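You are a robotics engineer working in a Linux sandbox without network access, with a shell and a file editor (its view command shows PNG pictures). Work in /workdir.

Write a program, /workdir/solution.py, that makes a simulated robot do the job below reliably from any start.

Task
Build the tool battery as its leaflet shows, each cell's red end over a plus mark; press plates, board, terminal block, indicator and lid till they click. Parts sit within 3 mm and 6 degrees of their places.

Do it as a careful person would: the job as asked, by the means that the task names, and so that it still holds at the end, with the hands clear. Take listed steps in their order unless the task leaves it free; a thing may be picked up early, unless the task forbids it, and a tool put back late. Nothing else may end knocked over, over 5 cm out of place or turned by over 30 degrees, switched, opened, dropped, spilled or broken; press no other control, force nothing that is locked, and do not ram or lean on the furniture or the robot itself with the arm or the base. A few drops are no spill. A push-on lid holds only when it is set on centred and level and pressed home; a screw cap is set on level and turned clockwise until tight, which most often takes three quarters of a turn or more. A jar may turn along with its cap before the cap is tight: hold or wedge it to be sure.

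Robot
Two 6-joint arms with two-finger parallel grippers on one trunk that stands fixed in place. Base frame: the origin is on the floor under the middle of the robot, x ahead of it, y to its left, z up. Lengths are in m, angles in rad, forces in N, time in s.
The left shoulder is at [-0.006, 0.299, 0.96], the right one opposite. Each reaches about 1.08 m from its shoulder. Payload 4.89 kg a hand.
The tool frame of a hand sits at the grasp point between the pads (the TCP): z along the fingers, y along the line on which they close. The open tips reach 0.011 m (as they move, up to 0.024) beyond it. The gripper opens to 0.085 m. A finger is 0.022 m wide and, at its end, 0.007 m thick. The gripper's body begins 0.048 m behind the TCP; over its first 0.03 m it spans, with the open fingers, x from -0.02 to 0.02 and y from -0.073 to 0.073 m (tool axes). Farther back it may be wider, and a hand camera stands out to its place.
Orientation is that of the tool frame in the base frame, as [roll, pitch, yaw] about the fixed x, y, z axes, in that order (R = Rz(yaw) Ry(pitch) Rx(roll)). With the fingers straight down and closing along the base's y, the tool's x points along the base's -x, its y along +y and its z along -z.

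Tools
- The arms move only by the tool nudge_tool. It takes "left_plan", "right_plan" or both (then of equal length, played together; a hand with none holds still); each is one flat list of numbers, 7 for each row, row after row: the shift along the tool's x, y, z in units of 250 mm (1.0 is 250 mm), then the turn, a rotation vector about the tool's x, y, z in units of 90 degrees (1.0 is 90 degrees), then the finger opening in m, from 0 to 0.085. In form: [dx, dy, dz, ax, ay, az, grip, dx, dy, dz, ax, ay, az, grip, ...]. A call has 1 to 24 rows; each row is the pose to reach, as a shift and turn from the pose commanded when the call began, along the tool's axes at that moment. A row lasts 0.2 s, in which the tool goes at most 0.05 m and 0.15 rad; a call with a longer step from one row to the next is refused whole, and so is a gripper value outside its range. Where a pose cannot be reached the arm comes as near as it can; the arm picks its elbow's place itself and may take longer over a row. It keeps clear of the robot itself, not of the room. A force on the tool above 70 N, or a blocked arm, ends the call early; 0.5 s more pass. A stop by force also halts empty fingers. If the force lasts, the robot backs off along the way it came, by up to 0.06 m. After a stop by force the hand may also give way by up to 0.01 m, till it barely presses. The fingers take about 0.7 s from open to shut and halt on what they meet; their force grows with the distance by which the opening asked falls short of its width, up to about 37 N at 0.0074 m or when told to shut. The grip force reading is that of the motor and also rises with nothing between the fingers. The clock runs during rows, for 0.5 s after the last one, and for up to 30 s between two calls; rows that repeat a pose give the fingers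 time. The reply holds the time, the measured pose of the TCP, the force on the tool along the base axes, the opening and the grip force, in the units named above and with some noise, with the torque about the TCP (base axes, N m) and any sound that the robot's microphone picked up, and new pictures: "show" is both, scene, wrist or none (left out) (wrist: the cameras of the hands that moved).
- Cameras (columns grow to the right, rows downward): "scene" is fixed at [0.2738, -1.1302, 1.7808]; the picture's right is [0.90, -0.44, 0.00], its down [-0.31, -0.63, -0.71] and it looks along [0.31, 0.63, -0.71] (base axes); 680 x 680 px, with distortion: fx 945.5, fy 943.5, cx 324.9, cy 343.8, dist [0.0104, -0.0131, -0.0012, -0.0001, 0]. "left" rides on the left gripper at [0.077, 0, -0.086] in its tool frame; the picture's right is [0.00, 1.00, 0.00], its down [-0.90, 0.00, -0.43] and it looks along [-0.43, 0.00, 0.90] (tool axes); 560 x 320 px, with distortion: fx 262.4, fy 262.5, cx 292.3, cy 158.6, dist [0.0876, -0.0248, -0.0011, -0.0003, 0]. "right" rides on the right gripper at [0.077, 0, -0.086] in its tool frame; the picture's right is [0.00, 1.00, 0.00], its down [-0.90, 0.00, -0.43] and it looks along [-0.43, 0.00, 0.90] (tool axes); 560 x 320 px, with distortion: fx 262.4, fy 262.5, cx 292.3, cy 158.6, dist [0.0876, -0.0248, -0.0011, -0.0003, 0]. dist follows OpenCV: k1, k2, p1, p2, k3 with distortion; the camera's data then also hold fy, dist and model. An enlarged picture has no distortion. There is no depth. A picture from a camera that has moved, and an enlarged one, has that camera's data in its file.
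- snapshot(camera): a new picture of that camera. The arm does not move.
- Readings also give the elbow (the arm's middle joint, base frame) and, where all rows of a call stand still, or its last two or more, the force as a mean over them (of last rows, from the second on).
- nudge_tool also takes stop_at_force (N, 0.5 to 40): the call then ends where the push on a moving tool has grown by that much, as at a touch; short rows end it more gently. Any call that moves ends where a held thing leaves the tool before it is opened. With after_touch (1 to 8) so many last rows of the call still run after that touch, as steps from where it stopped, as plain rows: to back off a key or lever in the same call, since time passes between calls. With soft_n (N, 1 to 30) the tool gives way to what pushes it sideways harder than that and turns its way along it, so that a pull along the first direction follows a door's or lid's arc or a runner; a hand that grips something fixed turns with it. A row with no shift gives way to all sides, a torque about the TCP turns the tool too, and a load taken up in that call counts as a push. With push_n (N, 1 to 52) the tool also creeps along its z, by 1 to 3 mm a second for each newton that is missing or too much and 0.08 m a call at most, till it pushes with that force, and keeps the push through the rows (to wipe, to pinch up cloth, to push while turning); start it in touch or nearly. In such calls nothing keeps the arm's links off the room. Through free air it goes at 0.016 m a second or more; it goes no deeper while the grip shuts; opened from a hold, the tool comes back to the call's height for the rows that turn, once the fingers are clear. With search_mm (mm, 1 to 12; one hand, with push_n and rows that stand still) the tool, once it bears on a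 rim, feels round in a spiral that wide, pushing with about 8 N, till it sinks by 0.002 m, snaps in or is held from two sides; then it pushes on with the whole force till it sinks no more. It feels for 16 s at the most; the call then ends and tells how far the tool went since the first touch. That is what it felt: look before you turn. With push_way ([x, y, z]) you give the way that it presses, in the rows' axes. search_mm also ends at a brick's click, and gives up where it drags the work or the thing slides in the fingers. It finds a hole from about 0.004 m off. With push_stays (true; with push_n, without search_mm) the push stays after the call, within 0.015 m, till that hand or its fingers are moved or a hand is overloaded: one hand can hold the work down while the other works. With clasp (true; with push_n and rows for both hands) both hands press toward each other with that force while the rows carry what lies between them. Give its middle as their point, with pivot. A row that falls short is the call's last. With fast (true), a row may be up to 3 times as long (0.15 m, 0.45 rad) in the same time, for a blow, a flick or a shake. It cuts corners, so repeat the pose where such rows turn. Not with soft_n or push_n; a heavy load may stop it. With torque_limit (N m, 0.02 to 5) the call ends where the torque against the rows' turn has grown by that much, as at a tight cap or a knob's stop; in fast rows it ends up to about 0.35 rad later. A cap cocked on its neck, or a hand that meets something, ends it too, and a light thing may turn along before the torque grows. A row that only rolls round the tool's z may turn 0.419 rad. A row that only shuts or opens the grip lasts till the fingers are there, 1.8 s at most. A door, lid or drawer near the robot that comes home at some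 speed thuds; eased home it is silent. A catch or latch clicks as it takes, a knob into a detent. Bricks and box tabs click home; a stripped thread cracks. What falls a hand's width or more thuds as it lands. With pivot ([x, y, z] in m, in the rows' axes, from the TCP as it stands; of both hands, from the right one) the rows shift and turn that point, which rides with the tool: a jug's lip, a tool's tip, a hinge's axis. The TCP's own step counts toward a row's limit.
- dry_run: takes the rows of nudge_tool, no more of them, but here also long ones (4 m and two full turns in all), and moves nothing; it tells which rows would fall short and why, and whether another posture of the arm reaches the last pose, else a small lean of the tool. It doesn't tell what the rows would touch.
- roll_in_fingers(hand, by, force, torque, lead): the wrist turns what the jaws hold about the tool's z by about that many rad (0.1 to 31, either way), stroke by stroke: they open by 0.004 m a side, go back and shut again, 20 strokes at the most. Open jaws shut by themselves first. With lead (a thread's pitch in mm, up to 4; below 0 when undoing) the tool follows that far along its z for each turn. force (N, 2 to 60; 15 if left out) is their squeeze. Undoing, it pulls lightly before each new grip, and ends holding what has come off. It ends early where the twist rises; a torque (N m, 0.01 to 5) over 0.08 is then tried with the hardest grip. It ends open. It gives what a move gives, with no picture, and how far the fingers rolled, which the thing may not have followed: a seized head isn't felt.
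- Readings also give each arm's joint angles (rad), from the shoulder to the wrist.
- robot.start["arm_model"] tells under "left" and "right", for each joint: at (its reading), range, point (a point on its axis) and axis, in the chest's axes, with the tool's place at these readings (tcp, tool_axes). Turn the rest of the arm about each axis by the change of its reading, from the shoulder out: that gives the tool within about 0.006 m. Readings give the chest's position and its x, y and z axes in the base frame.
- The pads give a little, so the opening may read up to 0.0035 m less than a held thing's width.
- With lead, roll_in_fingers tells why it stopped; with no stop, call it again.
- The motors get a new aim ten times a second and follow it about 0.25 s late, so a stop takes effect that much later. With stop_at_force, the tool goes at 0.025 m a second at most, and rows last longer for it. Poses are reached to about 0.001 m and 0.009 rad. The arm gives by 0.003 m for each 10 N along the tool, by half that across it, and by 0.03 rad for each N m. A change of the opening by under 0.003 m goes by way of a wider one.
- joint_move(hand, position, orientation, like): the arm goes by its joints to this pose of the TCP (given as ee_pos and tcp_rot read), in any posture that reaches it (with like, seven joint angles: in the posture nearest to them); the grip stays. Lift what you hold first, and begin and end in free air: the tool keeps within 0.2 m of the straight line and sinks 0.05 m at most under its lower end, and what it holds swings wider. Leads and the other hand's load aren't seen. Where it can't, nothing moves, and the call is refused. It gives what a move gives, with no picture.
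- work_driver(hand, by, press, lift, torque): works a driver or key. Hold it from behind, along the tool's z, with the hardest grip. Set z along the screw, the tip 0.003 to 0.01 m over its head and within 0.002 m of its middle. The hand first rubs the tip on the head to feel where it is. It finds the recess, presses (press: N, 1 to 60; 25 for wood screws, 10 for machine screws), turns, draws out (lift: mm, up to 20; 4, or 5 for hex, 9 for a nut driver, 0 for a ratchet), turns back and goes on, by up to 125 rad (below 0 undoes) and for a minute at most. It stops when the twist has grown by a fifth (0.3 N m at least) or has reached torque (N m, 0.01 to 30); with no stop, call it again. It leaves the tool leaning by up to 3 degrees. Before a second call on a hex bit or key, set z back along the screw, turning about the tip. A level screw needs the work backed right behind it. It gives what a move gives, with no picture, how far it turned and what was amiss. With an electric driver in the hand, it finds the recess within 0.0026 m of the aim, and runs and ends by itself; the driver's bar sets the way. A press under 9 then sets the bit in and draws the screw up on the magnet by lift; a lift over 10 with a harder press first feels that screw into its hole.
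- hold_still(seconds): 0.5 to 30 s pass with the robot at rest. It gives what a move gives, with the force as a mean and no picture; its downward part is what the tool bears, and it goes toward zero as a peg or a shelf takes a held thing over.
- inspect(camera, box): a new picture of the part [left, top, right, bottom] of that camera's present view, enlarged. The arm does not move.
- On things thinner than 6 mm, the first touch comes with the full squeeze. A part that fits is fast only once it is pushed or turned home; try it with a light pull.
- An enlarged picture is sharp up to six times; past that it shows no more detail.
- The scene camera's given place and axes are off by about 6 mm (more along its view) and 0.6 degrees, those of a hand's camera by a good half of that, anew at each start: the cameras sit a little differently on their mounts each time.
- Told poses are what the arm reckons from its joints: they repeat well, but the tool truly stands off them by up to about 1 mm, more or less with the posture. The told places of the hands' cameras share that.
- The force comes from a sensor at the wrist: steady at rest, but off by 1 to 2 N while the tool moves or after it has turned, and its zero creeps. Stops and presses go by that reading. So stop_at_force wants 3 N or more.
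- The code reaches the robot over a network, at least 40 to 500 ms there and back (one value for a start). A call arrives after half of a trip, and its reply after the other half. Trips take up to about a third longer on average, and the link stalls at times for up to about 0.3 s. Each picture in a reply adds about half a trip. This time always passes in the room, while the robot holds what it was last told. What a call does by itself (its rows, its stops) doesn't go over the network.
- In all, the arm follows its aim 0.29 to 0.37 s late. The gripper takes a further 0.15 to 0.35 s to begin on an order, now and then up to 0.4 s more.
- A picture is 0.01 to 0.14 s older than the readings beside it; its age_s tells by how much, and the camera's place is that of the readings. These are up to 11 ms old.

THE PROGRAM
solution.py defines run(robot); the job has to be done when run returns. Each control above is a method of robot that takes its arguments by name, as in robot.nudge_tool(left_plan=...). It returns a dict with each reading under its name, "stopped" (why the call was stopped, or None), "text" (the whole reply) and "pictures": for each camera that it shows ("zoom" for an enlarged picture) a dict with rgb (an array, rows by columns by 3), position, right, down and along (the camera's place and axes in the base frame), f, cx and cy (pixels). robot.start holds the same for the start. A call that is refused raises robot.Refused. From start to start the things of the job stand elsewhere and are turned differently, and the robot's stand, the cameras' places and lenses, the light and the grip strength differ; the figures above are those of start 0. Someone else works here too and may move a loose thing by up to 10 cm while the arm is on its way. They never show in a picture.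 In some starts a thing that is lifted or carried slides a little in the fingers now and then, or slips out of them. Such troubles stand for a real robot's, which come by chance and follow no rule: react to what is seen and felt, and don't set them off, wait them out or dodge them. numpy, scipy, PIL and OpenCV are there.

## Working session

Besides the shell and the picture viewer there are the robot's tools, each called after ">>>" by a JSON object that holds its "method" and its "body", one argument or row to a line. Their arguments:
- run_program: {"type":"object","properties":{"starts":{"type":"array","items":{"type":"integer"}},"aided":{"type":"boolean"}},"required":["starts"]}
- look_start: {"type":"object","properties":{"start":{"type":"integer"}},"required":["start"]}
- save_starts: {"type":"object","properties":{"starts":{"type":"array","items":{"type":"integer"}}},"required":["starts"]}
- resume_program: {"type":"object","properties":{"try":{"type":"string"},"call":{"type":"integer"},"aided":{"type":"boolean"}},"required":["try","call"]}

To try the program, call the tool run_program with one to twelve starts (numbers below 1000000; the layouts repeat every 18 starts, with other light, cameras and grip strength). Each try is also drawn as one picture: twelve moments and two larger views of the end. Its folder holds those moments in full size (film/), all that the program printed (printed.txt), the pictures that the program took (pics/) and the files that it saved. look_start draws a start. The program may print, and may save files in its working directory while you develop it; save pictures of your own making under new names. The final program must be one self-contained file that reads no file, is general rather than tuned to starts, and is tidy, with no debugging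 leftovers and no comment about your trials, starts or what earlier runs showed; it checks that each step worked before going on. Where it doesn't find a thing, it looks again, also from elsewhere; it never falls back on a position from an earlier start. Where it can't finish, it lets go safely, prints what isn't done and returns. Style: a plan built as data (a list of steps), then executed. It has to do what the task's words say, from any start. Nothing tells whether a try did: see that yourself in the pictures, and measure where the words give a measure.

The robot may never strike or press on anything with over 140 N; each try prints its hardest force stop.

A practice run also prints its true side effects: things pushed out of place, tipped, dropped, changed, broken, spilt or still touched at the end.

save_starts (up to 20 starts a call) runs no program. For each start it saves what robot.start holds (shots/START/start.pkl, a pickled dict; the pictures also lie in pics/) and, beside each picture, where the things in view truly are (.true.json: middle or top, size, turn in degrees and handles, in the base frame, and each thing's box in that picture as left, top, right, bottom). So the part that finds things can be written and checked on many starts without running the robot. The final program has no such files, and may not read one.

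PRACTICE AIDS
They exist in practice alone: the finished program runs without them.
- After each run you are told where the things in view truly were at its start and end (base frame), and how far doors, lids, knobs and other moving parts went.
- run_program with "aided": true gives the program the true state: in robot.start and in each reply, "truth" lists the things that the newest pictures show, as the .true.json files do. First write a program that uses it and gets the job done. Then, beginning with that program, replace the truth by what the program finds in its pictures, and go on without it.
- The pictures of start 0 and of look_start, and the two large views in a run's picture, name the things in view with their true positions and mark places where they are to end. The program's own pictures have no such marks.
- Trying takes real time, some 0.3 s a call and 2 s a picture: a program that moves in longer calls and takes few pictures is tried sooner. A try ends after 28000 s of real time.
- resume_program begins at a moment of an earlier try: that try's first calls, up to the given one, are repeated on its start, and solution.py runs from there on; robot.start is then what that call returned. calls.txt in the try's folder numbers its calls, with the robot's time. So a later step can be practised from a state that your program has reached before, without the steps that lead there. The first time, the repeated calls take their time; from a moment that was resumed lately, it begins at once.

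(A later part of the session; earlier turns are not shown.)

```bash
cd /workdir; cat src/p1_geometry.py src/p2_shapes.py
```

```text
"""Builds the tool battery of the leaflet.

The parts are found by fitting their shapes to the pictures of a hand camera,
which is first calibrated on the pack shell. PLAN lists the steps. Each one
picks a part, measures it in the fingers against its seat, sets it in under a
force limit, presses it home where it has to click, and checks the result.
"""
from contextlib import suppress
from dataclasses import dataclass, replace
from functools import cached_property, lru_cache
from itertools import islice, product

import cv2
import numpy as np
from numpy.linalg import inv, norm
from scipy.spatial.transform import Rotation

MM = 0.001
DEG = np.pi / 180
BENCH = 0.74
AREA = (0.52, 1.16, -0.82, 0.26)
X, Y, Z = np.eye(3)


# ---------------------------------------------------------------- geometry

def unit(v):
    v = np.asarray(v, float)
    return v / np.maximum(norm(v, axis=-1, keepdims=True), 1e-12)


def pose(position=(0, 0, 0), axes=np.eye(3)):
    T = np.eye(4)
    T[:3, :3], T[:3, 3] = axes, position
    return T


def turn(vector):
    return cv2.Rodrigues(np.asarray(vector, float))[0]


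def turn_of(axes):
    return Rotation.from_matrix(axes).as_rotvec()


def at(x, y, z, yaw=0):
    """A level pose from millimetres and degrees."""
    return pose(np.array([x, y, z]) * MM, turn(Z * yaw * DEG))


def apply(T, points):
    return points @ T[:3, :3].T + T[:3, 3]


def moved(T, shift=(0, 0, 0), spin=(0, 0, 0), about=None):
    """T turned about a point (its own origin if none), then shifted, in base axes."""
    about = T[:3, 3] if about is None else about
    R = turn(spin)
    return pose(about + R @ (T[:3, 3] - about) + shift, R @ T[:3, :3])


def angle(a, b):
    return np.arctan2(norm(np.cross(a, b)), a @ b)


def swing(a, b):
    """The shortest turn that takes direction a to direction b."""
    return unit(np.cross(a, b)) * angle(a, b)


def span(reach, step):
    count = int(round(reach / step))
    return np.arange(-count, count + 1) * step


def lattice(reach, step, first=X, second=Y):
    return np.array([a * first + b * second for a, b in product(span(reach, step), repeat=2)])


def ray_hits(start, way, boxes):
    """Where each ray enters and leaves each box, in lengths of its way."""
    way = np.where(abs(way) < 1e-9, 1e-9, way).astype(np.float32)
    start = np.broadcast_to(start, way.shape).astype(np.float32)
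    enter, leave = -np.inf, np.inf
    for k in range(3):
        a, b = ((boxes[:, k, end].astype(np.float32) - start[:, k, None]) / way[:, k, None] for end in (0, 1))
        enter, leave = np.maximum(enter, np.minimum(a, b)), np.minimum(leave, np.maximum(a, b))
    return enter, leave


def hidden(points, eye, boxes):
    enter, leave = ray_hits(points, eye - points, boxes)
    return ((enter < leave) & (leave > 0) & (enter < 1)).any(1)


def box_array(boxes):
    return np.array([box[:6] for box in boxes], float).reshape(-1, 3, 2) * MM


def grown(boxes, by):
    return boxes + np.array([-by, by])


def box_distance(points, boxes):
    """The least distance between some points and some boxes, up to 3 cm; below zero inside."""
    near = 0.03
    points = points[((points > boxes[:, :, 0].min(0) - near) & (points < boxes[:, :, 1].max(0) + near)).all(1)]
    out = np.maximum(boxes[None, :, :, 0] - points[:, None], points[:, None] - boxes[None, :, :, 1])
    return (norm(np.maximum(out, 0), axis=2) + np.minimum(out.max(2), 0)).min(initial=near)


def box_points(boxes, step):
    """Points on the faces of boxes."""
    points = []
    for box in boxes:
        grid = np.array(list(product(*(np.linspace(a, b, int((b - a) / step) + 2) for a, b in box))))
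        points.append(grid[(np.isclose(grid, box[:, 0]) | np.isclose(grid, box[:, 1])).any(1)])
    return np.vstack(points)


# ---------------------------------------------------------------- the parts' shapes, in millimetres

# Paints as shade() gives them; "any" is a face whose colour tells nothing.
PAINT = dict(bench=(-0.2, 0, 0), any=(0, 0, 0), teal=(-0.15, -0.59, -0.26), red=(-0.42, 0.66, 0.48),
             blue=(-0.45, -0.27, -0.55), orange=(-0.38, 0.43, 0.68), green=(-0.55, -0.5, 0.2),
             gold=(-0.3, -0.05, 0.55), black=(-0.9, 0, -0.03), grey=(-0.58, -0.02, -0.06),
             hole=(-1.4, 0, 0), white=(0.2, 0.02, 0.04), copper=(-0.3, 0.14, 0.24), lamp=(-0.65, -0.2, 0.12),
             wood=(-0.22, 0.16, 0.34))


def shade(rgb):
    """Colours as brightness and two tints, all relative to the bench."""
    r, g, b = np.moveaxis(np.log((np.asarray(rgb, np.float32) + 8) / 133), -1, 0)
    return np.stack([(r + g + b) / 3, (r - g) * 0.707, (r + g - 2 * b) * 0.408], -1)


def likeness(seen, wanted):
    slack = 0.1 + 0.3 * norm(wanted[..., 1:], axis=-1)
    off = (seen - wanted) ** 2
    return np.exp(-0.5 * (off[..., 0] / 0.36 ** 2 + (off[..., 1] + off[..., 2]) / slack ** 2))


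def frame(x0, x1, y0, y1, z, trim=0):
    return [((x0 + trim, y, z), (x1 - trim, y, z)) for y in (y0, y1)] + \
           [((x, y0 + trim, z), (x, y1 - trim, z)) for x in (x0, x1)]


def posts(x0, x1, y0, y1, z0, z1):
    return [((x, y, z0), (x, y, z1)) for x in (x0, x1) for y in (y0, y1)]


def patch(x, y, half_x, half_y):
    return x - half_x, x + half_x, y - half_y, y + half_y


def walls(x, outer, inner, z0, z1, paint):
    (a, b), (c, d) = outer, inner
    return [(x - a, x - c, -b, b, z0, z1, paint), (x + c, x + a, -b, b, z0, z1, paint),
            (x - a, x + a, -b, -d, z0, z1, paint), (x - a, x + a, d, b, z0, z1, paint)]


def socket_lines(x, outer, inner, floor, lip, top):
    return (frame(*patch(x, 0, *outer), top, 3) + frame(*patch(x, 0, *outer), floor, 3)
            + frame(*patch(x, 0, *inner), floor, 1) + frame(*patch(x, 0, *inner), lip, 1))


class Shape:
    """Painted boxes for colour and bulk, and lines where a picture shows edges."""

    def __init__(self, name, key, boxes, lines, two_way=False):
        self.name, self.key, self.two_way = name, key, two_way
        self.boxes = box_array(boxes)
        self.paints = np.array([list(PAINT).index(box[6]) for box in boxes])
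        self.solids = grown(self.boxes[np.ptp(self.boxes, axis=2).min(1) > 0.9 * MM], -0.3 * MM)
        self.bulk = self.solids
        self.bounds = np.stack([self.boxes[:, :, 0].min(0), self.boxes[:, :, 1].max(0)], 1)[None]
        self.middle, self.size = self.bounds[0].mean(1), np.ptp(self.bounds[0], axis=1)
        self.radius = norm(self.size) / 2
        self.corners = np.array(list(product(*self.bounds[0])))
        points, ways = [], []
        for a, b in np.array(lines, float) * MM:
            count = max(1, int(norm(b - a) / np.clip(self.radius / 30, MM, 8 * MM)))
            points += [a + (b - a) * (k + 0.5) / count for k in range(count)]
            ways += [unit(b - a)] * count
        self.points, self.ways = np.array(points), np.array(ways)

    @cached_property
    def skin(self):
        return box_points(self.solids, 7 * MM)

    def outline(self, eye):
        """The edge points seen from an eye, and the edges' directions there."""
        seen = ~hidden(self.points, eye, self.solids)
        return self.points[seen], self.ways[seen]

    def spots(self, eye, count):
        """Points over and just round the part as an eye sees it, and their paints."""
        halo = grown(self.bounds, 4 * MM)
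        aims = halo[0, :, 0] + np.ptp(halo[0], axis=1) * (np.arange(count)[:, None] * [0.81917, 0.67104, 0.5497] % 1)
        enter, leave = ray_hits(eye, aims - eye, self.boxes)
        enter = np.where(enter < leave, enter, np.inf)
        hit = np.isfinite(enter.min(1))
        depth = np.where(hit, enter.min(1), 1)
        return eye + (aims - eye) * depth[:, None], np.where(hit, self.paints[enter.argmin(1)], 0)


class Cell(Shape):
    """A cylinder along x, with its red end at +x."""

    def __init__(self):
        cuts = ((8.7, 3.5), (6.7, 6.7), (3.5, 8.7))
        boxes = [(x0, x1, -a, a, -b, b, paint) for a, b in cuts
                 for x0, x1, paint in ((-32.5, 21.7, 'teal'), (21.7, 32.5, 'red'))]
        super().__init__('cell', 'teal', boxes, [((-30, 0, 0), (27, 0, 0))])

    def outline(self, eye):
        radius = 9.1 * MM
        facing = np.arctan2(eye[2], eye[1])
        limb = np.arccos(min(1, radius / norm(eye[1:])))
        points = [self.points + radius * np.array([0, np.cos(a), np.sin(a)]) for a in (facing - limb, facing + limb)]
        arc = facing + np.linspace(-0.85, 0.85, 21) * limb
        out = np.stack([0 * arc, np.cos(arc), np.sin(arc)], 1)
        points.append(21.7 * MM * X + radius * out)
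        for end, length, rounding in ((-1, 32.5 * MM, 0.7 * MM), (1, 32 * MM, 1.3 * MM)):
            beyond = eye[0] * end - length
            side = -1 if beyond > 0 else 1
            rim = end * (length - rounding) * X + side * (radius - rounding) * out
            graze = unit(np.cross(np.cross(X, out), eye - rim))
            graze *= np.sign((graze * (end * X + side * out)).sum(1))[:, None]
            points.append(rim + rounding * graze)
            if beyond > 0.3 * norm(eye):
                points += [end * 32.4 * MM * X + half * 6.95 * MM * out for half in (-1, 1)]
        return np.vstack(points), np.vstack([self.ways] * 2 + [np.cross(X, out)] * (len(points) - 2))


class Pack(Shape):
    """The parts that are built in so far, each with its pose on the shell."""

    def __init__(self, members):
        self.members = members
        boxes = [(*np.sort(np.round(T[:3, :3]) @ box + T[:3, 3:]).ravel() / MM, list(PAINT)[paint])
                 for shape, T in members for box, paint in zip(shape.boxes, shape.paints)]
        super().__init__('pack', 'black', boxes, frame(-61, 61, -42, 42, 0))

    def outline(self, eye):
        outlines = [shape.outline(apply(inv(T), eye)) for shape, T in self.members]
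        points = np.vstack([apply(T, own) for (_, T), (own, _) in zip(self.members, outlines)])
        ways = np.vstack([own @ T[:3, :3].T for (_, T), (_, own) in zip(self.members, outlines)])
        owner = np.repeat(range(len(outlines)), [len(own) for own, _ in outlines])
        seen = np.ones(len(points), bool)
        for k, (shape, T) in reversed(list(enumerate(self.members))):
            others, back = seen & (owner != k), inv(T)
            seen[others] = ~hidden(apply(back, points[others]), apply(back, eye), shape.solids)
        return points[seen], ways[seen]


def shell_shape():
    boxes = walls(0, (61, 42), (57, 38.2), 0, 22, 'black') + [(-57, 57, -38, 38, 0, 3.5, 'grey')]
    boxes += [(*patch(x, 0, 1.5, 32.5), 3.5, 22 if abs(x) > 50 else 13.5, 'black') for x in range(-55, 56, 22)]
    lines = frame(-61, 61, -42, 42, 22, 6) + frame(-61, 61, -42, 42, 0, 6)
    for side, paint in ((-1, 'red'), (1, 'blue')):
        band = patch(0, side * 40.43, 30.15, 1.8)
        boxes.append((*band, 12, 22.45, paint))
        lines += frame(*band, 22.45)
        for slot in range(-2, 3):
            bar, stem = patch(22 * slot, 22 * side, 4.5, 1.28), patch(22 * slot, 22 * side, 1.28, 4.5)
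            plus = (slot % 2 == 0) == (side < 0)
            for mark in (bar, stem) if plus else (bar,):
                boxes.append((*mark, 3.5, 3.9, 'red' if plus else 'blue'))
                lines += frame(*mark, 3.9)
    return Shape('shell', 'black', boxes, lines)


def plate_shape(paint):
    """The copper strips are on the +y face."""
    body = (-56, 56, -2, 2)
    boxes = [(*body, 0, 39, paint), (-48, 48, 2, 2.1, 4, 35, 'any')]
    boxes += [(x - 4.5, x + 4.5, 2, 2.2, 4, 35, 'copper') for x in range(-44, 45, 22)]
    ends = [((x, y, z), (x, y + 0.25, z)) for x in (-56, 56) for y in np.arange(-1, 1, 0.25) for z in (0.3, 38.7)]
    return Shape(paint + ' plate', paint, boxes, frame(*body, 38.7) + frame(*body, 0.3) + posts(*body, 1, 38) + ends)


def spacer_shape():
    boxes = [(-56.5, 56.5, -32.5, 32.5, 4.7, 7.1, 'white')]
    boxes += [(*patch(x, 0, 3.5, 32.5), 0, 4.7, 'white') for x in range(-33, 34, 22)]
    lines = frame(-56.5, 56.5, -32.5, 32.5, 4.7) + frame(-56.5, 56.5, -32.5, 32.5, 7.1)[:2]
    for x in range(-55, 56, 22):
        rib = patch(x, 0, 1.5, 32.5)
        boxes += [(*rib, 7.1, 15, 'white'), (*patch(x, 0, 0.7, 32.5), 15, 16.8, 'white')]
        lines += frame(*rib, 7.1)[2:] + frame(*rib, 15)[2:] + posts(*rib, 8, 15) + frame(*rib, 16)[:2]
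    return Shape('spacer', 'white', boxes, lines, two_way=True)


def cover_shape():
    sheet = (-56.4, 56.4, -37.3, 37.3)
    boxes = [(*sheet, 5.6, 8, 'black'), (-37, 37, -32.5, 32.5, 0, 5.6, 'black')]
    lines = frame(*sheet, 8) + frame(*sheet, 5.6)
    for x, outer, inner, paint in ((-7, (38, 26), (35.4, 23.5), 'black'), (45, (9.9, 16.85), (7.3, 14.3), 'orange')):
        boxes += walls(x, outer, inner, 8, 16.4, paint)
        lines += socket_lines(x, outer, inner, 8, 15.6, 17)
    return Shape('cover', 'black', boxes, lines)


def board_shape():
    boxes = [(-35, 35, -23, 23, 0, 2, 'blue'), (-12.7, 8.7, -11, 11, 2, 9, 'white')]
    lines = frame(-35, 35, -23, 23, 2) + frame(-35, 35, -23, 23, 0)
    for x, outer, inner in ((22, (9.1, 17.15), (7.3, 15.3)), (-26, (7.15, 15.15), (5.35, 13.3))):
        boxes += walls(x, outer, inner, 2, 6, 'white')
        lines += socket_lines(x, outer, inner, 2, 5.4, 6.4)
    for y in range(-10, 11, 5):
        boxes.append((*patch(-1.7, y, 10.6, 1.05), 9, 14.8, 'white'))
        lines += frame(*patch(-1.7, y, 10.6, 1.05), 14.8)
    return Shape('board', 'blue', boxes, lines)


def block_shape(name, paint, half, shoulder, top, marks, mark_paint):
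    body = patch(0, 0, *half)
    boxes = [(*body, 0, shoulder, paint), (*patch(0, 0, half[0] - 0.8, half[1] - 0.8), 0, top - 0.1, paint)]
    lines = frame(*body, shoulder) + frame(*body, 0.8) + posts(*body, 1, shoulder - 1)
    for mark in marks:
        boxes.append((*mark, top - 0.1, top, mark_paint))
        lines += frame(*mark, top)
    return Shape(name, paint, boxes, lines, two_way=True)


def lid_shape():
    boxes = [(-61, 61, -42, 42, 0, 41, 'grey'), (-60, 60, -41, 41, 40, 42.8, 'grey')]
    lines = frame(-61, 61, -41.9, 41.9, 41, 4) + frame(-61, 61, -41.9, 41.9, 0, 4)
    for hole in (patch(-33, 0, 6.25, 14.25), patch(15, 0, 8.25, 16.2), patch(45, 0, 8.35, 15.4)):
        boxes.append((*hole, 42.8, 42.9, 'hole'))
        lines += frame(*hole, 42.8)
    for y in (-22.2, 22.2):
        rail = patch(5, y, 29.5, 2.7)
        boxes.append((*rail, 42.8, 53, 'black'))
        lines += frame(*rail, 42.8) + frame(*rail, 53)
    return Shape('lid', 'grey', boxes, lines)


def leaflet_shape():
    """The bottom row of the leaflet, from the middle of its foot; it is sought by its second picture."""
    last = (76, 177, 11, 77)
    pictures = ((-178, -124, 30, 66), (-62, 10, 22, 74), last)
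    boxes = [(-210, 210, 0, 92, -2, 0, 'white')] + [(*picture, 0, 0.1, 'black') for picture in pictures]
    lines = frame(*last, 0.1) + frame(-201, 201, 7, 92, 0) + frame(-210, 210, 0, 92, 0) + frame(-101, 50, 7, 92, 0)[2:]
    shape = Shape('leaflet', 'black', boxes, lines)
    shape.middle, shape.bulk = np.array([-26, 48, 0]) * MM, box_array([(-212, 212, -5, 300, -25, 1)])
    return shape


def stand_shape():
    """The plates' stand; its slots lie 20 mm to either side."""
    boxes, lines = [(-46, 46, -40.5, 40.5, 0, 5, 'any')], frame(-46, 46, -40.5, 40.5, 0)
    for block in ((-46, 46, -40.5, -22.4), (-46, 46, -17.6, 17.6), (-46, 46, 22.4, 40.5)):
        boxes.append((*block, 5, 16, 'wood'))
        lines += frame(*block, 16)
    return Shape('plate stand', 'wood', boxes, lines, two_way=True)


def rack_shape():
    boxes, lines = [(-37, 37, -91, 91, 0, 6, 'wood')], frame(-37, 37, -91, 91, 6) + frame(-37, 37, -91, 91, 0)
    for x, place, y in product((-26, 26), range(-72, 73, 36), (-11, 11)):
        boxes.append((*patch(x, place + y, 4, 2), 6, 13, 'wood'))
    return Shape('cell rack', 'wood', boxes, lines, two_way=True)


SHELL, CELL, SPACER, COVER, BOARD, LID = shell_shape(), Cell(), spacer_shape(), cover_shape(), board_shape(), lid_shape()
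RED_PLATE, BLUE_PLATE = plate_shape('red'), plate_shape('blue')
LEAFLET, STAND, RACK = leaflet_shape(), stand_shape(), rack_shape()
CATCH = block_shape('catch', 'orange', (7, 14), 23.3, 25, [patch(0, 0, 6.1, 13.1)], 'orange')
INDICATOR = block_shape('indicator', 'white', (5, 13), 18.3, 19.2,
                        [patch(0, y, 2.55, 1.9) for y in (-8.4, -2.8, 2.8, 8.4)], 'lamp')
TERMINAL = block_shape('terminal block', 'green', (7, 15), 25.2, 26.2,
                       [patch(0, y, 7, 1) for y in (-10.2, -3.4, 3.4, 10.2)], 'gold')
LEAFLET_REST = pose([0, 0, 5 * MM], turn(X * 60 * DEG))
STAND_HEIGHT, RACK_HEIGHT = 5 * MM, 15 * MM
```

```bash
cd /workdir; cat src/p3_vision.py src/p4_arm.py
```

```text
# ---------------------------------------------------------------- seeing

def tip_reach(gap):
    """How far the finger tips stand beyond the TCP at an opening."""
    return np.sqrt((57.2 * MM) ** 2 - (gap / 2 - 5.7 * MM) ** 2) - 32.9 * MM


def finger_boxes(gap):
    """The fingers and their links, in the tool frame."""
    half, tip = gap / 2 / MM, tip_reach(gap) / MM
    pieces = ((11, half, half + 7, tip - 20, tip), (11, half, half + 12, tip - 38, tip - 20),
              (14, half, half + 22, tip - 55, tip - 38), (20, min(half, 5 + half / 3), half + 31, -78, tip - 48),
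              (20, 0, 38, -78, -56))
    return box_array([(-x, x, *sorted((side * y0, side * y1)), z0, z1)
                      for x, y0, y1, z0, z1 in pieces for side in (-1, 1)])


class Camera:
    """What is learnt of a hand camera: its error on the mount and its colour cast."""
    MOUNT = pose([0.0765, 0, -0.0858], np.column_stack([Y, unit([-0.9035, 0, -0.4286]), unit([-0.4286, 0, 0.9035])]))

    def __init__(self):
        self.error = np.eye(4)
        self.bench_colour = np.full(3, 125.0)

    def balance(self, views):
        pixels = np.vstack([view.rgb[::4, ::4].reshape(-1, 3) for view in views]).astype(float)
        plain = np.ptp(pixels, axis=1) < 0.35 * pixels.max(1)
        self.bench_colour = np.median(pixels[plain], axis=0)


class View:
    """An enlarged picture of a hand camera."""

    def __init__(self, picture, camera, tool, gap):
        self.rgb, self.camera, self.tool = picture['rgb'], camera, tool
        self.fingers = grown(finger_boxes(gap), 0.8 * MM)
        self.focal, self.centre = picture['f'], np.array([picture['cx'], picture['cy']])
        self.soft = cv2.GaussianBlur(np.sqrt(self.rgb.astype(np.float32) + 5), (0, 0), 0.8)
        self.maps = {}

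    @property
    def pose(self):
        return self.tool @ Camera.MOUNT @ self.camera.error

    @property
    def eye(self):
        return self.pose[:3, 3]

    def project(self, points):
        local = apply(inv(self.pose), points)
        return local[..., :2] / np.maximum(local[..., 2:], 0.01) * self.focal + self.centre

    def inside(self, pixels):
        rows, columns = self.rgb.shape[:2]
        return (pixels[..., 0] > 2) & (pixels[..., 1] > 2) & (pixels[..., 0] < columns - 3) & (pixels[..., 1] < rows - 3)

    def shows(self, points, screens=()):
        """Which points lie in the picture, behind neither the fingers nor a screen (pose, boxes)."""
        seen = self.inside(self.project(points))
        for T, boxes in [(self.tool, self.fingers), *screens]:
            back = inv(T)
            seen[seen] = ~hidden(apply(back, points[seen]), apply(back, self.eye), boxes)
        return seen

    def pixel_size(self, point):
        return norm(point - self.eye) / self.focal

    def colours(self):
        if 'colours' not in self.maps:
            self.maps['colours'] = shade((self.soft ** 2 - 5) * 125 / self.camera.bench_colour)
        return self.maps['colours']

    def grain(self, blur):
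        """The direction of the edges, as a doubled angle, spread over some pixels."""
        blur = max(0.5, round(2 * blur) / 2)
        if blur not in self.maps:
            gx, gy = (cv2.Sobel(self.soft, cv2.CV_32F, dx, 1 - dx, scale=0.125) for dx in (1, 0))
            xx, yy, xy = (gx * gx).sum(2), (gy * gy).sum(2), (gx * gy).sum(2)
            field = np.dstack([yy - xx, -2 * xy]) / (xx + yy + 0.2 ** 2)[..., None]
            self.maps[blur] = cv2.GaussianBlur(field, (0, 0), blur) * np.float32(np.hypot(1, blur / 2.5))
        return self.maps[blur]

    def find_edges(self, points, ways, reach):
        """For each edge point: the nearest edge in the picture, its normal, and a weight."""
        pixels = self.project(points)
        along = unit(self.project(points + ways * MM) - pixels)
        normal = along[:, ::-1] * [1, -1]
        steps = span(reach + 1, 0.5)
        rays = pixels[:, None] + normal[:, None] * steps[:, None]
        profile = sum(sample(self.soft, rays + k * along[:, None]) for k in (-1.5, 0, 1.5)) / 3
        slope = norm(profile[:, 2:] - profile[:, :-2], axis=2)
        before, here, after, steps = slope[:, :-2], slope[:, 1:-1], slope[:, 2:], steps[2:-2]
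        merit = here * (here > before) * (here >= after) * np.exp(-(steps / reach) ** 2)
        best = np.arange(len(points)), merit.argmax(1)
        a, b, c = before[best], here[best], after[best]
        offset = steps[best[1]] + np.clip(0.25 * (a - c) / np.minimum(a - 2 * b + c, -1e-6), -0.5, 0.5)
        return pixels + normal * offset[:, None], normal, np.minimum(b, 1) * (merit[best] > 0.12)


def sample(image, pixels):
    return cv2.remap(image, pixels.astype(np.float32), None, cv2.INTER_LINEAR, borderMode=cv2.BORDER_REPLICATE)


def visible_outline(shape, T, view, screens=(), most=None):
    points, ways = shape.outline(apply(inv(T), view.eye))
    every = 1 if most is None else len(points) // most + 1
    points, ways = points[::every], ways[::every]
    seen = view.shows(apply(T, points), screens)
    return points[seen], ways[seen], len(points)


def agreement(shape, T, views, shifts=np.zeros((1, 3)), blur=0, screens=()):
    """How well the pictures bear out a part at T plus each shift: by edges, and by colours."""
    edges, shown, share = np.zeros(len(shifts)), 0, 0
    alike, counts = np.zeros((len(shifts), len(PAINT))), np.zeros(len(PAINT))
    for view in views:
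        points, ways, total = visible_outline(shape, T, view, screens, 110 if len(shifts) > 1 else None)
        if len(points) < 0.15 * total + 1:
            continue
        points, ways = apply(T, points), ways @ T[:3, :3].T
        u, v = unit(view.project(points + ways * MM) - view.project(points)).T
        grain = sample(view.grain(blur / view.pixel_size(T[:3, 3])), view.project(points + shifts[:, None]))
        edges += grain[..., 0] @ (u * u - v * v) + grain[..., 1] @ (2 * u * v)
        shown, share = shown + len(points), share + len(points) / total
        points, paints = shape.spots(apply(inv(T), view.eye), 200 if len(shifts) > 1 else 900)
        points = apply(T, points)
        seen = view.shows(points, screens)
        if seen.any():
            colours = sample(view.colours(), view.project(points[seen] + shifts[:, None]))
            member = np.eye(len(PAINT))[paints[seen]]
            fits = likeness(colours, np.array(list(PAINT.values()))[paints[seen]])
            apart = (paints[seen] == 0) * 0.85 * (1 - likeness(colours, np.array(PAINT[shape.key]))) ** 2
            alike += np.maximum(fits, apart) @ member
            counts += member.sum(0)
    weight = np.sqrt(counts) * ([0.7, 0] + [1] * (len(PAINT) - 2))
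    return (edges / max(shown, 1) * min(1, share / 0.4),
            alike / np.maximum(counts, 1) @ weight / max(weight.sum(), 1))


def merit(*args, **options):
    edges, colours = agreement(*args, **options)
    return np.sqrt(np.maximum(edges, 0.02) * colours)


def search(shape, poses, views, shifts, blur, screens=()):
    """Each pose at its best shift, as (merit, pose), the best first."""
    found = []
    for T in poses:
        merits = merit(shape, T, views, shifts, blur, screens)
        found.append((merits.max(), moved(T, shifts[merits.argmax()])))
    return sorted(found, key=lambda item: -item[0])


def robust_step(misfit, state, slack, scale):
    """One robust Gauss-Newton step; slack tells how far each unknown may stray from zero."""
    now, weight = misfit(state)
    free = np.flatnonzero(slack)
    slope = np.column_stack([(misfit(state + 1e-5 * np.eye(len(state))[k])[0] - now) / 1e-5 for k in free])
    prior, step = (1.5 / slack[free]) ** 2, np.zeros(len(free))
    for _ in range(10):
        w = weight / (1 + ((now + slope @ step) / scale) ** 2)
        step = -np.linalg.solve(slope.T @ (slope * w[:, None]) + np.diag(prior), slope.T @ (w * now) + prior * state[free])
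    state = state.copy()
    state[free] += step
    return state


def edge_matches(shape, T, views, reach, screens=()):
    matches = []
    for view in views:
        points, ways, _ = visible_outline(shape, T, view, screens)
        if len(points) > 5:
            matches.append((view, points, *view.find_edges(apply(T, points), ways @ T[:3, :3].T, reach)))
    return matches


def edge_misfit(matches, T):
    return (np.concatenate([((view.project(apply(T, points)) - pixels) * normal).sum(1)
                            for view, points, pixels, normal, _ in matches]),
            np.concatenate([match[4] for match in matches]))


ON_LEVEL = np.array([5 * MM, 5 * MM, 0, 0, 0, 5 * DEG])
ANY_WAY = np.array([5 * MM, 5 * MM, 5 * MM, 8 * DEG, 8 * DEG, 8 * DEG])


def refine(shape, T, views, slack=ON_LEVEL, screens=(), axes=None, reaches=(4, 3, 2, 2)):
    """Fits a part's edges to the pictures; it may shift and turn in the frame axes by slack."""
    axes = pose(apply(T, shape.middle)) if axes is None else axes

    def posed(state):
        return moved(T, axes[:3, :3] @ state[:3], axes[:3, :3] @ state[3:], axes[:3, 3])

    state = np.zeros(6)
    for reach in reaches:
        matches = edge_matches(shape, posed(state), views, reach, screens)
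        if matches:
            state = robust_step(lambda s: edge_misfit(matches, posed(s)), state, slack, reach / 3)
    return posed(state)


def track(shape, T, views, reach=4 * MM, twist=4 * DEG, slack=ON_LEVEL, screens=()):
    """The best level fit of a part near where it is thought to be, as (merit, pose)."""
    step = reach / 4
    poses = [moved(T, spin=Z * a, about=apply(T, shape.middle)) for a in span(twist, min(twist, 1.5 * step / shape.radius))]
    T = search(shape, poses, views, lattice(reach, step), step / 2, screens)[0][1]
    T = refine(shape, T, views, slack, screens)
    return merit(shape, T, views, screens=screens)[0], T


def track_far(shape, T, views):
    """The best level fit of something that may have been moved by a hand's breadth."""
    poses = [moved(T, spin=Z * a) for a in span(45 * DEG, 5 * DEG)]
    rough = search(shape, poses, views, lattice(0.12, 5 * MM), 2.5 * MM)
    return max((track(shape, T, views, 6 * MM, 5 * DEG) for _, T in rough[:3]), key=lambda item: item[0])


def track_freely(shape, T, views, screens=()):
    """The best fit of a part that may also lie higher or tilted; it takes views from several sides."""
    for step in (3 * MM, 3 * MM, 2 * MM, 2 * MM, MM):
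        spins = np.vstack([0 * X, np.eye(3), -np.eye(3), 2 * np.eye(3), -2 * np.eye(3)]) * step / shape.radius
        poses = [moved(T, spin=spin, about=apply(T, shape.middle)) for spin in spins]
        T = search(shape, poses, views, np.array(list(product(span(2 * step, step), repeat=3))), step / 2, screens)[0][1]
    T = refine(shape, T, views, ANY_WAY, screens)
    if shape is CELL:
        side = unit(np.cross(Z, T[:3, 0]))
        T = pose(T[:3, 3], np.column_stack([T[:3, 0], side, np.cross(T[:3, 0], side)]))
    return merit(shape, T, views, screens=screens)[0], T


def track_held(shape, T, view, slid):
    """The best fit of a part in the fingers; one that has slid may also have swung about the closing line."""
    across, pads = view.tool[:3, 1], apply(view.tool, Z * 0.018)
    along = unit(np.cross(across, Z))
    axes = pose(pads, np.column_stack([along, across, np.cross(along, across)]))
    starts = [T]
    for step in (2 * MM, MM) if slid else ():
        poses = [moved(starts[-1], spin=across * a, about=pads) for a in span(6, 1) * min(4 * DEG, step / shape.radius)]
        starts.append(search(shape, poses, [view], lattice(5 * step, step, along, Z), step / 3)[0][1])
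    slack = np.array([4 * MM, MM, 3 * MM * slid, 0.3 * DEG * slid, 5 * DEG * slid, DEG])
    fits = [refine(shape, P, [view], slack, axes=axes, reaches=(6, 4, 3, 2, 2)) for P in starts[::2]]
    return max(((merit(shape, P, [view])[0] - 0.04 * k, P) for k, P in enumerate(fits)), key=lambda item: item[0])


def calibrate(camera, views, shell):
    """Finds the camera's error from several views of the empty shell; gives the shell's pose."""
    matches = []
    for view in views:
        T = track(SHELL, shell, [view], 10 * MM, 3 * DEG)[1]
        lifts = [moved(T, unit(view.eye - T[:3, 3]) * by) for by in span(9 * MM, 3 * MM)]
        T = search(SHELL, lifts, [view], lattice(3 * MM, 0.75 * MM), 0.4 * MM)[0][1]
        T = refine(SHELL, T, [view], ANY_WAY, reaches=(5, 4, 3, 2))
        if merit(SHELL, T, [view])[0] > 0.45:
            matches += edge_matches(SHELL, T, [view], 2)
    if len(matches) < 3:
        return shell

    def misfit(state):
        camera.error = pose(state[:3], turn(state[3:6]))
        return edge_misfit(matches, moved(shell, state[6:9], state[9:]))

    slack = np.array([6 * MM] * 3 + [DEG] * 3 + [10 * MM, 10 * MM, 0.5 * MM, 0.1 * DEG, 0.1 * DEG, 3 * DEG])
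    state = np.zeros(12)
    for scale in (20, 5, 2, 1, 1):
        state = robust_step(misfit, state, slack, scale)
    misfit(state)
    return moved(shell, state[6:9], Z * state[11])


def bench_grid(step, height):
    xs, ys = np.arange(*AREA[:2], step), np.arange(*AREA[2:], step)
    return np.stack([*np.meshgrid(xs, ys, indexing='ij'), np.full((len(xs), len(ys)), height)], -1)


def likely_spots(key, size, height, views, screens):
    """Points of the bench near which the pictures show a paint and some edges, the likeliest first."""
    step = 3 * MM
    grid = bench_grid(step, height)
    sums = np.zeros((*grid.shape[:2], 3), np.float32)
    for view in views:
        pixels = view.project(grid)
        seen = view.shows(grid.reshape(-1, 3), screens).reshape(grid.shape[:2])
        alike = likeness(view.colours(), np.array(PAINT[key]))
        if key == 'white':
            bright = cv2.cvtColor(view.rgb, cv2.COLOR_RGB2GRAY)
            alike = alike * np.clip(8 * (bright / (cv2.medianBlur(bright, 121) + np.float32(1)) - 1.03), 0, 1)
        busy = cv2.GaussianBlur(norm(view.grain(0), axis=2), (0, 0), 2.5)
        sums += sample(np.dstack([alike * busy, alike, np.ones_like(busy)]), pixels) * seen[..., None]
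    sums /= np.maximum(sums[..., 2:], 1)
    around = cv2.GaussianBlur(sums[..., 1], (0, 0), 4 * size / step)
    heat = cv2.GaussianBlur(sums[..., 0], (0, 0), size / step) * (1 - around) ** 2
    peaks = (heat == cv2.dilate(heat, np.ones((7, 7)))) & (heat > max(0.2 * heat.max(), 0.01))
    return grid[peaks][np.argsort(-heat[peaks])]


def find_at(shape, rest, spot, views, screens):
    """The best fit of a part that lies as in rest, turned any way, with its middle near a spot."""
    views = [view for view in views if view.shows(spot + lattice(0.03, 0.03), screens).any()]
    T = moved(rest, (spot - apply(rest, shape.middle)) * [1, 1, 0])
    step = np.clip(shape.radius / 12, 2 * MM, 5 * MM)
    yaws = np.arange(0, 180 if shape.two_way and rest[2, 2] > 0.9 else 360, 10) * DEG
    if shape is LEAFLET:
        yaws = (span(24, 2) - 90) * DEG
    rough = search(shape, [moved(T, spin=Z * a, about=spot) for a in yaws], views, lattice(5 * step, step), step / 2, screens)
    if rough[0][0] < 0.3:
        return rough[0]
    return max((track(shape, T, views, 1.2 * step, 6 * DEG, screens=screens)
                for score, T in rough[:4] if score >= 0.75 * rough[0][0]), key=lambda item: item[0])


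# ---------------------------------------------------------------- the arms

class Trouble(Exception):
    """A step did not go as it should."""


GIVE = 0.6 * MM    # how far the arm yields for each newton
HAND_POINTS = box_points(box_array([(-42, 42, -42, 42, -290, -78), (-72, -42, -26, 26, -135, -70),
                                    (58, 108, -22, 22, -128, -76)]), 14 * MM)


@lru_cache(None)
def hand_points(gap):
    return np.vstack([box_points(finger_boxes(gap), 6 * MM), HAND_POINTS])


class Arm:
    ROLL_LIMIT = 2.91

    def __init__(self, robot, side):
        self.robot, self.side, self.reply = robot, side, robot.start
        self.camera, self.lens = Camera(), robot.start['pictures'][side]
        self.aim, self.opening, self.clicks = self.pose, self.gap, 0
        model = robot.start['arm_model'][side]
        points, axes = np.array(model['point']), np.array(model['axis'])
        self.base = points[0] + robot.start['chest position']
        self.offset = (points[6] - points[0]) @ axes[1]
        self.length = sum(norm(np.cross(points[b] - points[a], axes[1])) for a, b in ((1, 3), (3, 4)))
        self.wrist = abs((points[6] - points[5]) @ axes[5])
        self.hand = abs((model['tcp'] - points[5]) @ axes[6])

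    @property
    def pose(self):
        return pose(self.reply[f'{self.side}_ee_pos'],
                    Rotation.from_euler('xyz', self.reply[f'{self.side}_tcp_rot']).as_matrix())

    @property
    def gap(self):
        return float(np.clip(self.reply[f'{self.side}_finger_gap'], 0, 0.085))

    @property
    def force(self):
        return np.array(self.reply[f'{self.side}_ft_force'])

    def wrist_of(self, position, pointing):
        """The axis of the wrist's middle joint, and the end of the forearm from the shoulder."""
        centre = position - self.hand * pointing - self.base
        heading = np.arctan2(centre[1], centre[0]) - np.arcsin(self.offset / max(norm(centre[:2]), 0.2))
        sideways = np.array([-np.sin(heading), np.cos(heading), 0])
        axis = unit(np.cross(pointing, sideways))
        return axis, centre - self.wrist * axis - self.offset * sideways

    def roll(self, T):
        axis = self.wrist_of(T[:3, 3], T[:3, 2])[0]
        return np.arctan2(np.cross(T[:3, 0], axis) @ T[:3, 2], -axis @ T[:3, 0])

    def spare(self, T):
        """How much farther the arm could stretch."""
        return self.length - norm(self.wrist_of(T[:3, 3], T[:3, 2])[1])

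    def reaches(self, T, spare=3 * MM):
        forearm = self.base + self.wrist_of(T[:3, 3], T[:3, 2])[1]
        return self.spare(T) > spare and abs(self.roll(T)) < self.ROLL_LIMIT and forearm[2] > BENCH + 0.115

    def inward(self, point):
        return unit((self.base - point) * [1, 1, 0])

    def drawn_in(self, T, spare=5 * MM):
        """T, shifted toward the shoulder as far as it takes to reach it."""
        while self.spare(T) < spare:
            T = moved(T, self.inward(T[:3, 3]) * MM)
        return T

    def with_roll(self, position, pointing, roll):
        x = -turn(pointing * roll) @ self.wrist_of(position, pointing)[0]
        return pose(position, np.column_stack([x, np.cross(pointing, x), pointing]))

    def between(self, A, B, step):
        """The rows' poses on the straight way from A to B, with the wrist turned within its range."""
        first, last, distance = self.roll(A), self.roll(B), norm(B[:3, 3] - A[:3, 3])
        count = int(max(distance / step, (abs(last - first) + angle(A[:3, 2], B[:3, 2])) / 0.135)) + 1
        while True:
            poses = [self.with_roll(A[:3, 3] * (1 - k) + B[:3, 3] * k, unit(A[:3, 2] * (1 - k) + B[:3, 2] * k),
                                    first * (1 - k) + last * k) for k in np.linspace(0, 1, count + 1)]
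            if all(norm(turn_of(P[:3, :3].T @ Q[:3, :3])) < 0.138 for P, Q in zip(poses, poses[1:])):
                return poses[1:]
            count += 1

    def hear(self, reply):
        self.reply = {**self.reply, **reply}
        self.clicks += any(sound in reply['text'] for sound in ('snap', 'click'))

    def move(self, *goals, opening=None, step=0.04, rest=2, **options):
        """Goes through the poses; tells whether a touch ended the move."""
        self.opening = self.opening if opening is None else float(np.clip(opening, 0, 0.085))
        poses = [P for A, B in zip((self.aim, *goals), goals) for P in self.between(A, B, step)]
        poses += [goals[-1] if goals else self.aim] * rest
        for first in range(0, len(poses), 24):
            start, batch = self.aim, poses[first:first + 24]
            rows = [[*(D[:3, 3] / 0.25), *(turn_of(D[:3, :3]) / (90 * DEG)), self.opening]
                    for D in (inv(start) @ P for P in batch)]
            self.hear(self.robot.nudge_tool(**{f'{self.side}_plan': np.ravel(rows).tolist()}, **options))
            self.aim, stopped = batch[-1], self.reply['stopped']
            short = self.pose[:3, 3] - self.aim[:3, 3]
            if stopped and 'as much as was asked' in stopped:
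                way = unit(self.aim[:3, 3] - start[:3, 3])
                self.aim = moved(self.aim, way * (short @ way))
                return True
            if stopped or norm(short) > 5 * MM + GIVE * options.get('stop_at_force', 0):
                self.aim = self.pose
                raise Trouble(stopped.split(': ')[-1].split(';')[0] if stopped else f'the {self.side} arm fell short')
        if goals and not options:
            self.aim = moved(self.aim, 0.5 * short, 0.3 * turn_of(self.pose[:3, :3] @ self.aim[:3, :3].T))
        return False

    def arrive(self, *goals, **options):
        """Ends a move with a little drop and twist, since the arm ignores very small changes."""
        T = goals[-1]
        before = self.drawn_in(moved(T, Z * 4 * MM, Z * np.copysign(2 * DEG, self.roll(T))), MM)
        self.move(*goals[:-1], before, T, **options)
        self.aim = pose(self.aim[:3, 3], self.pose[:3, :3])

    def feel(self, T, force=5, step=2.6 * MM):
        return self.move(T, step=step, rest=1, stop_at_force=force)

    def rise(self, height, step=0.02):
        self.move(self.drawn_in(moved(self.aim, Z * height), MM), step=step, rest=1)

    def set_fingers(self, opening):
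        self.move(opening=opening, rest=3)

    def look(self, points):
        """An enlarged picture that holds the points."""
        lens, (rows, columns) = self.lens, self.lens['rgb'].shape[:2]
        local = apply(inv(self.pose @ Camera.MOUNT @ self.camera.error), points)
        slopes = np.clip(local[:, :2] / np.maximum(local[:, 2:], 0.02), -1.1, 1.1)
        spread = (slopes ** 2).sum(1, keepdims=True)
        k1, k2 = lens.get('dist', (0, 0))[:2]
        pixels = slopes * (1 + k1 * spread + k2 * spread ** 2) * lens['f'] + [lens['cx'], lens['cy']]
        low = np.clip(pixels.min(0) - 12, 0, [columns - 90, rows - 60])
        high = np.clip(pixels.max(0) + 12, low + [60, 60], [columns, rows])
        self.hear(self.robot.inspect(camera=self.side, box=[int(v) for v in (*low, *high)]))
        return View(self.reply['pictures']['zoom'], self.camera, self.pose, self.gap)

    def viewpoint(self, point, distance, yaw=0, slope=86 * DEG):
        """A tool pose from which the camera sees a point clear of the fingers, as steeply as is in reach."""
        level = turn(Z * yaw) @ np.diag([-1.0, 1, -1])
        sight = level @ Camera.MOUNT[:3, :3] @ unit([0, -0.22, 1])
        back = level[:, 0] * np.cos(slope) + Z * np.sin(slope)
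        for lean in np.arange(0, 1.5, 0.06):
            away = unit(back + lean * self.inward(point))
            axes = turn(swing(sight, -away)) @ level
            T = pose(point + away * distance - axes @ Camera.MOUNT[:3, 3], axes)
            if self.spare(T) > 12 * MM:
                break
        roll = np.clip(self.roll(T), -self.ROLL_LIMIT, self.ROLL_LIMIT)
        return self.drawn_in(self.with_roll(T[:3, 3], T[:3, 2], roll))
```

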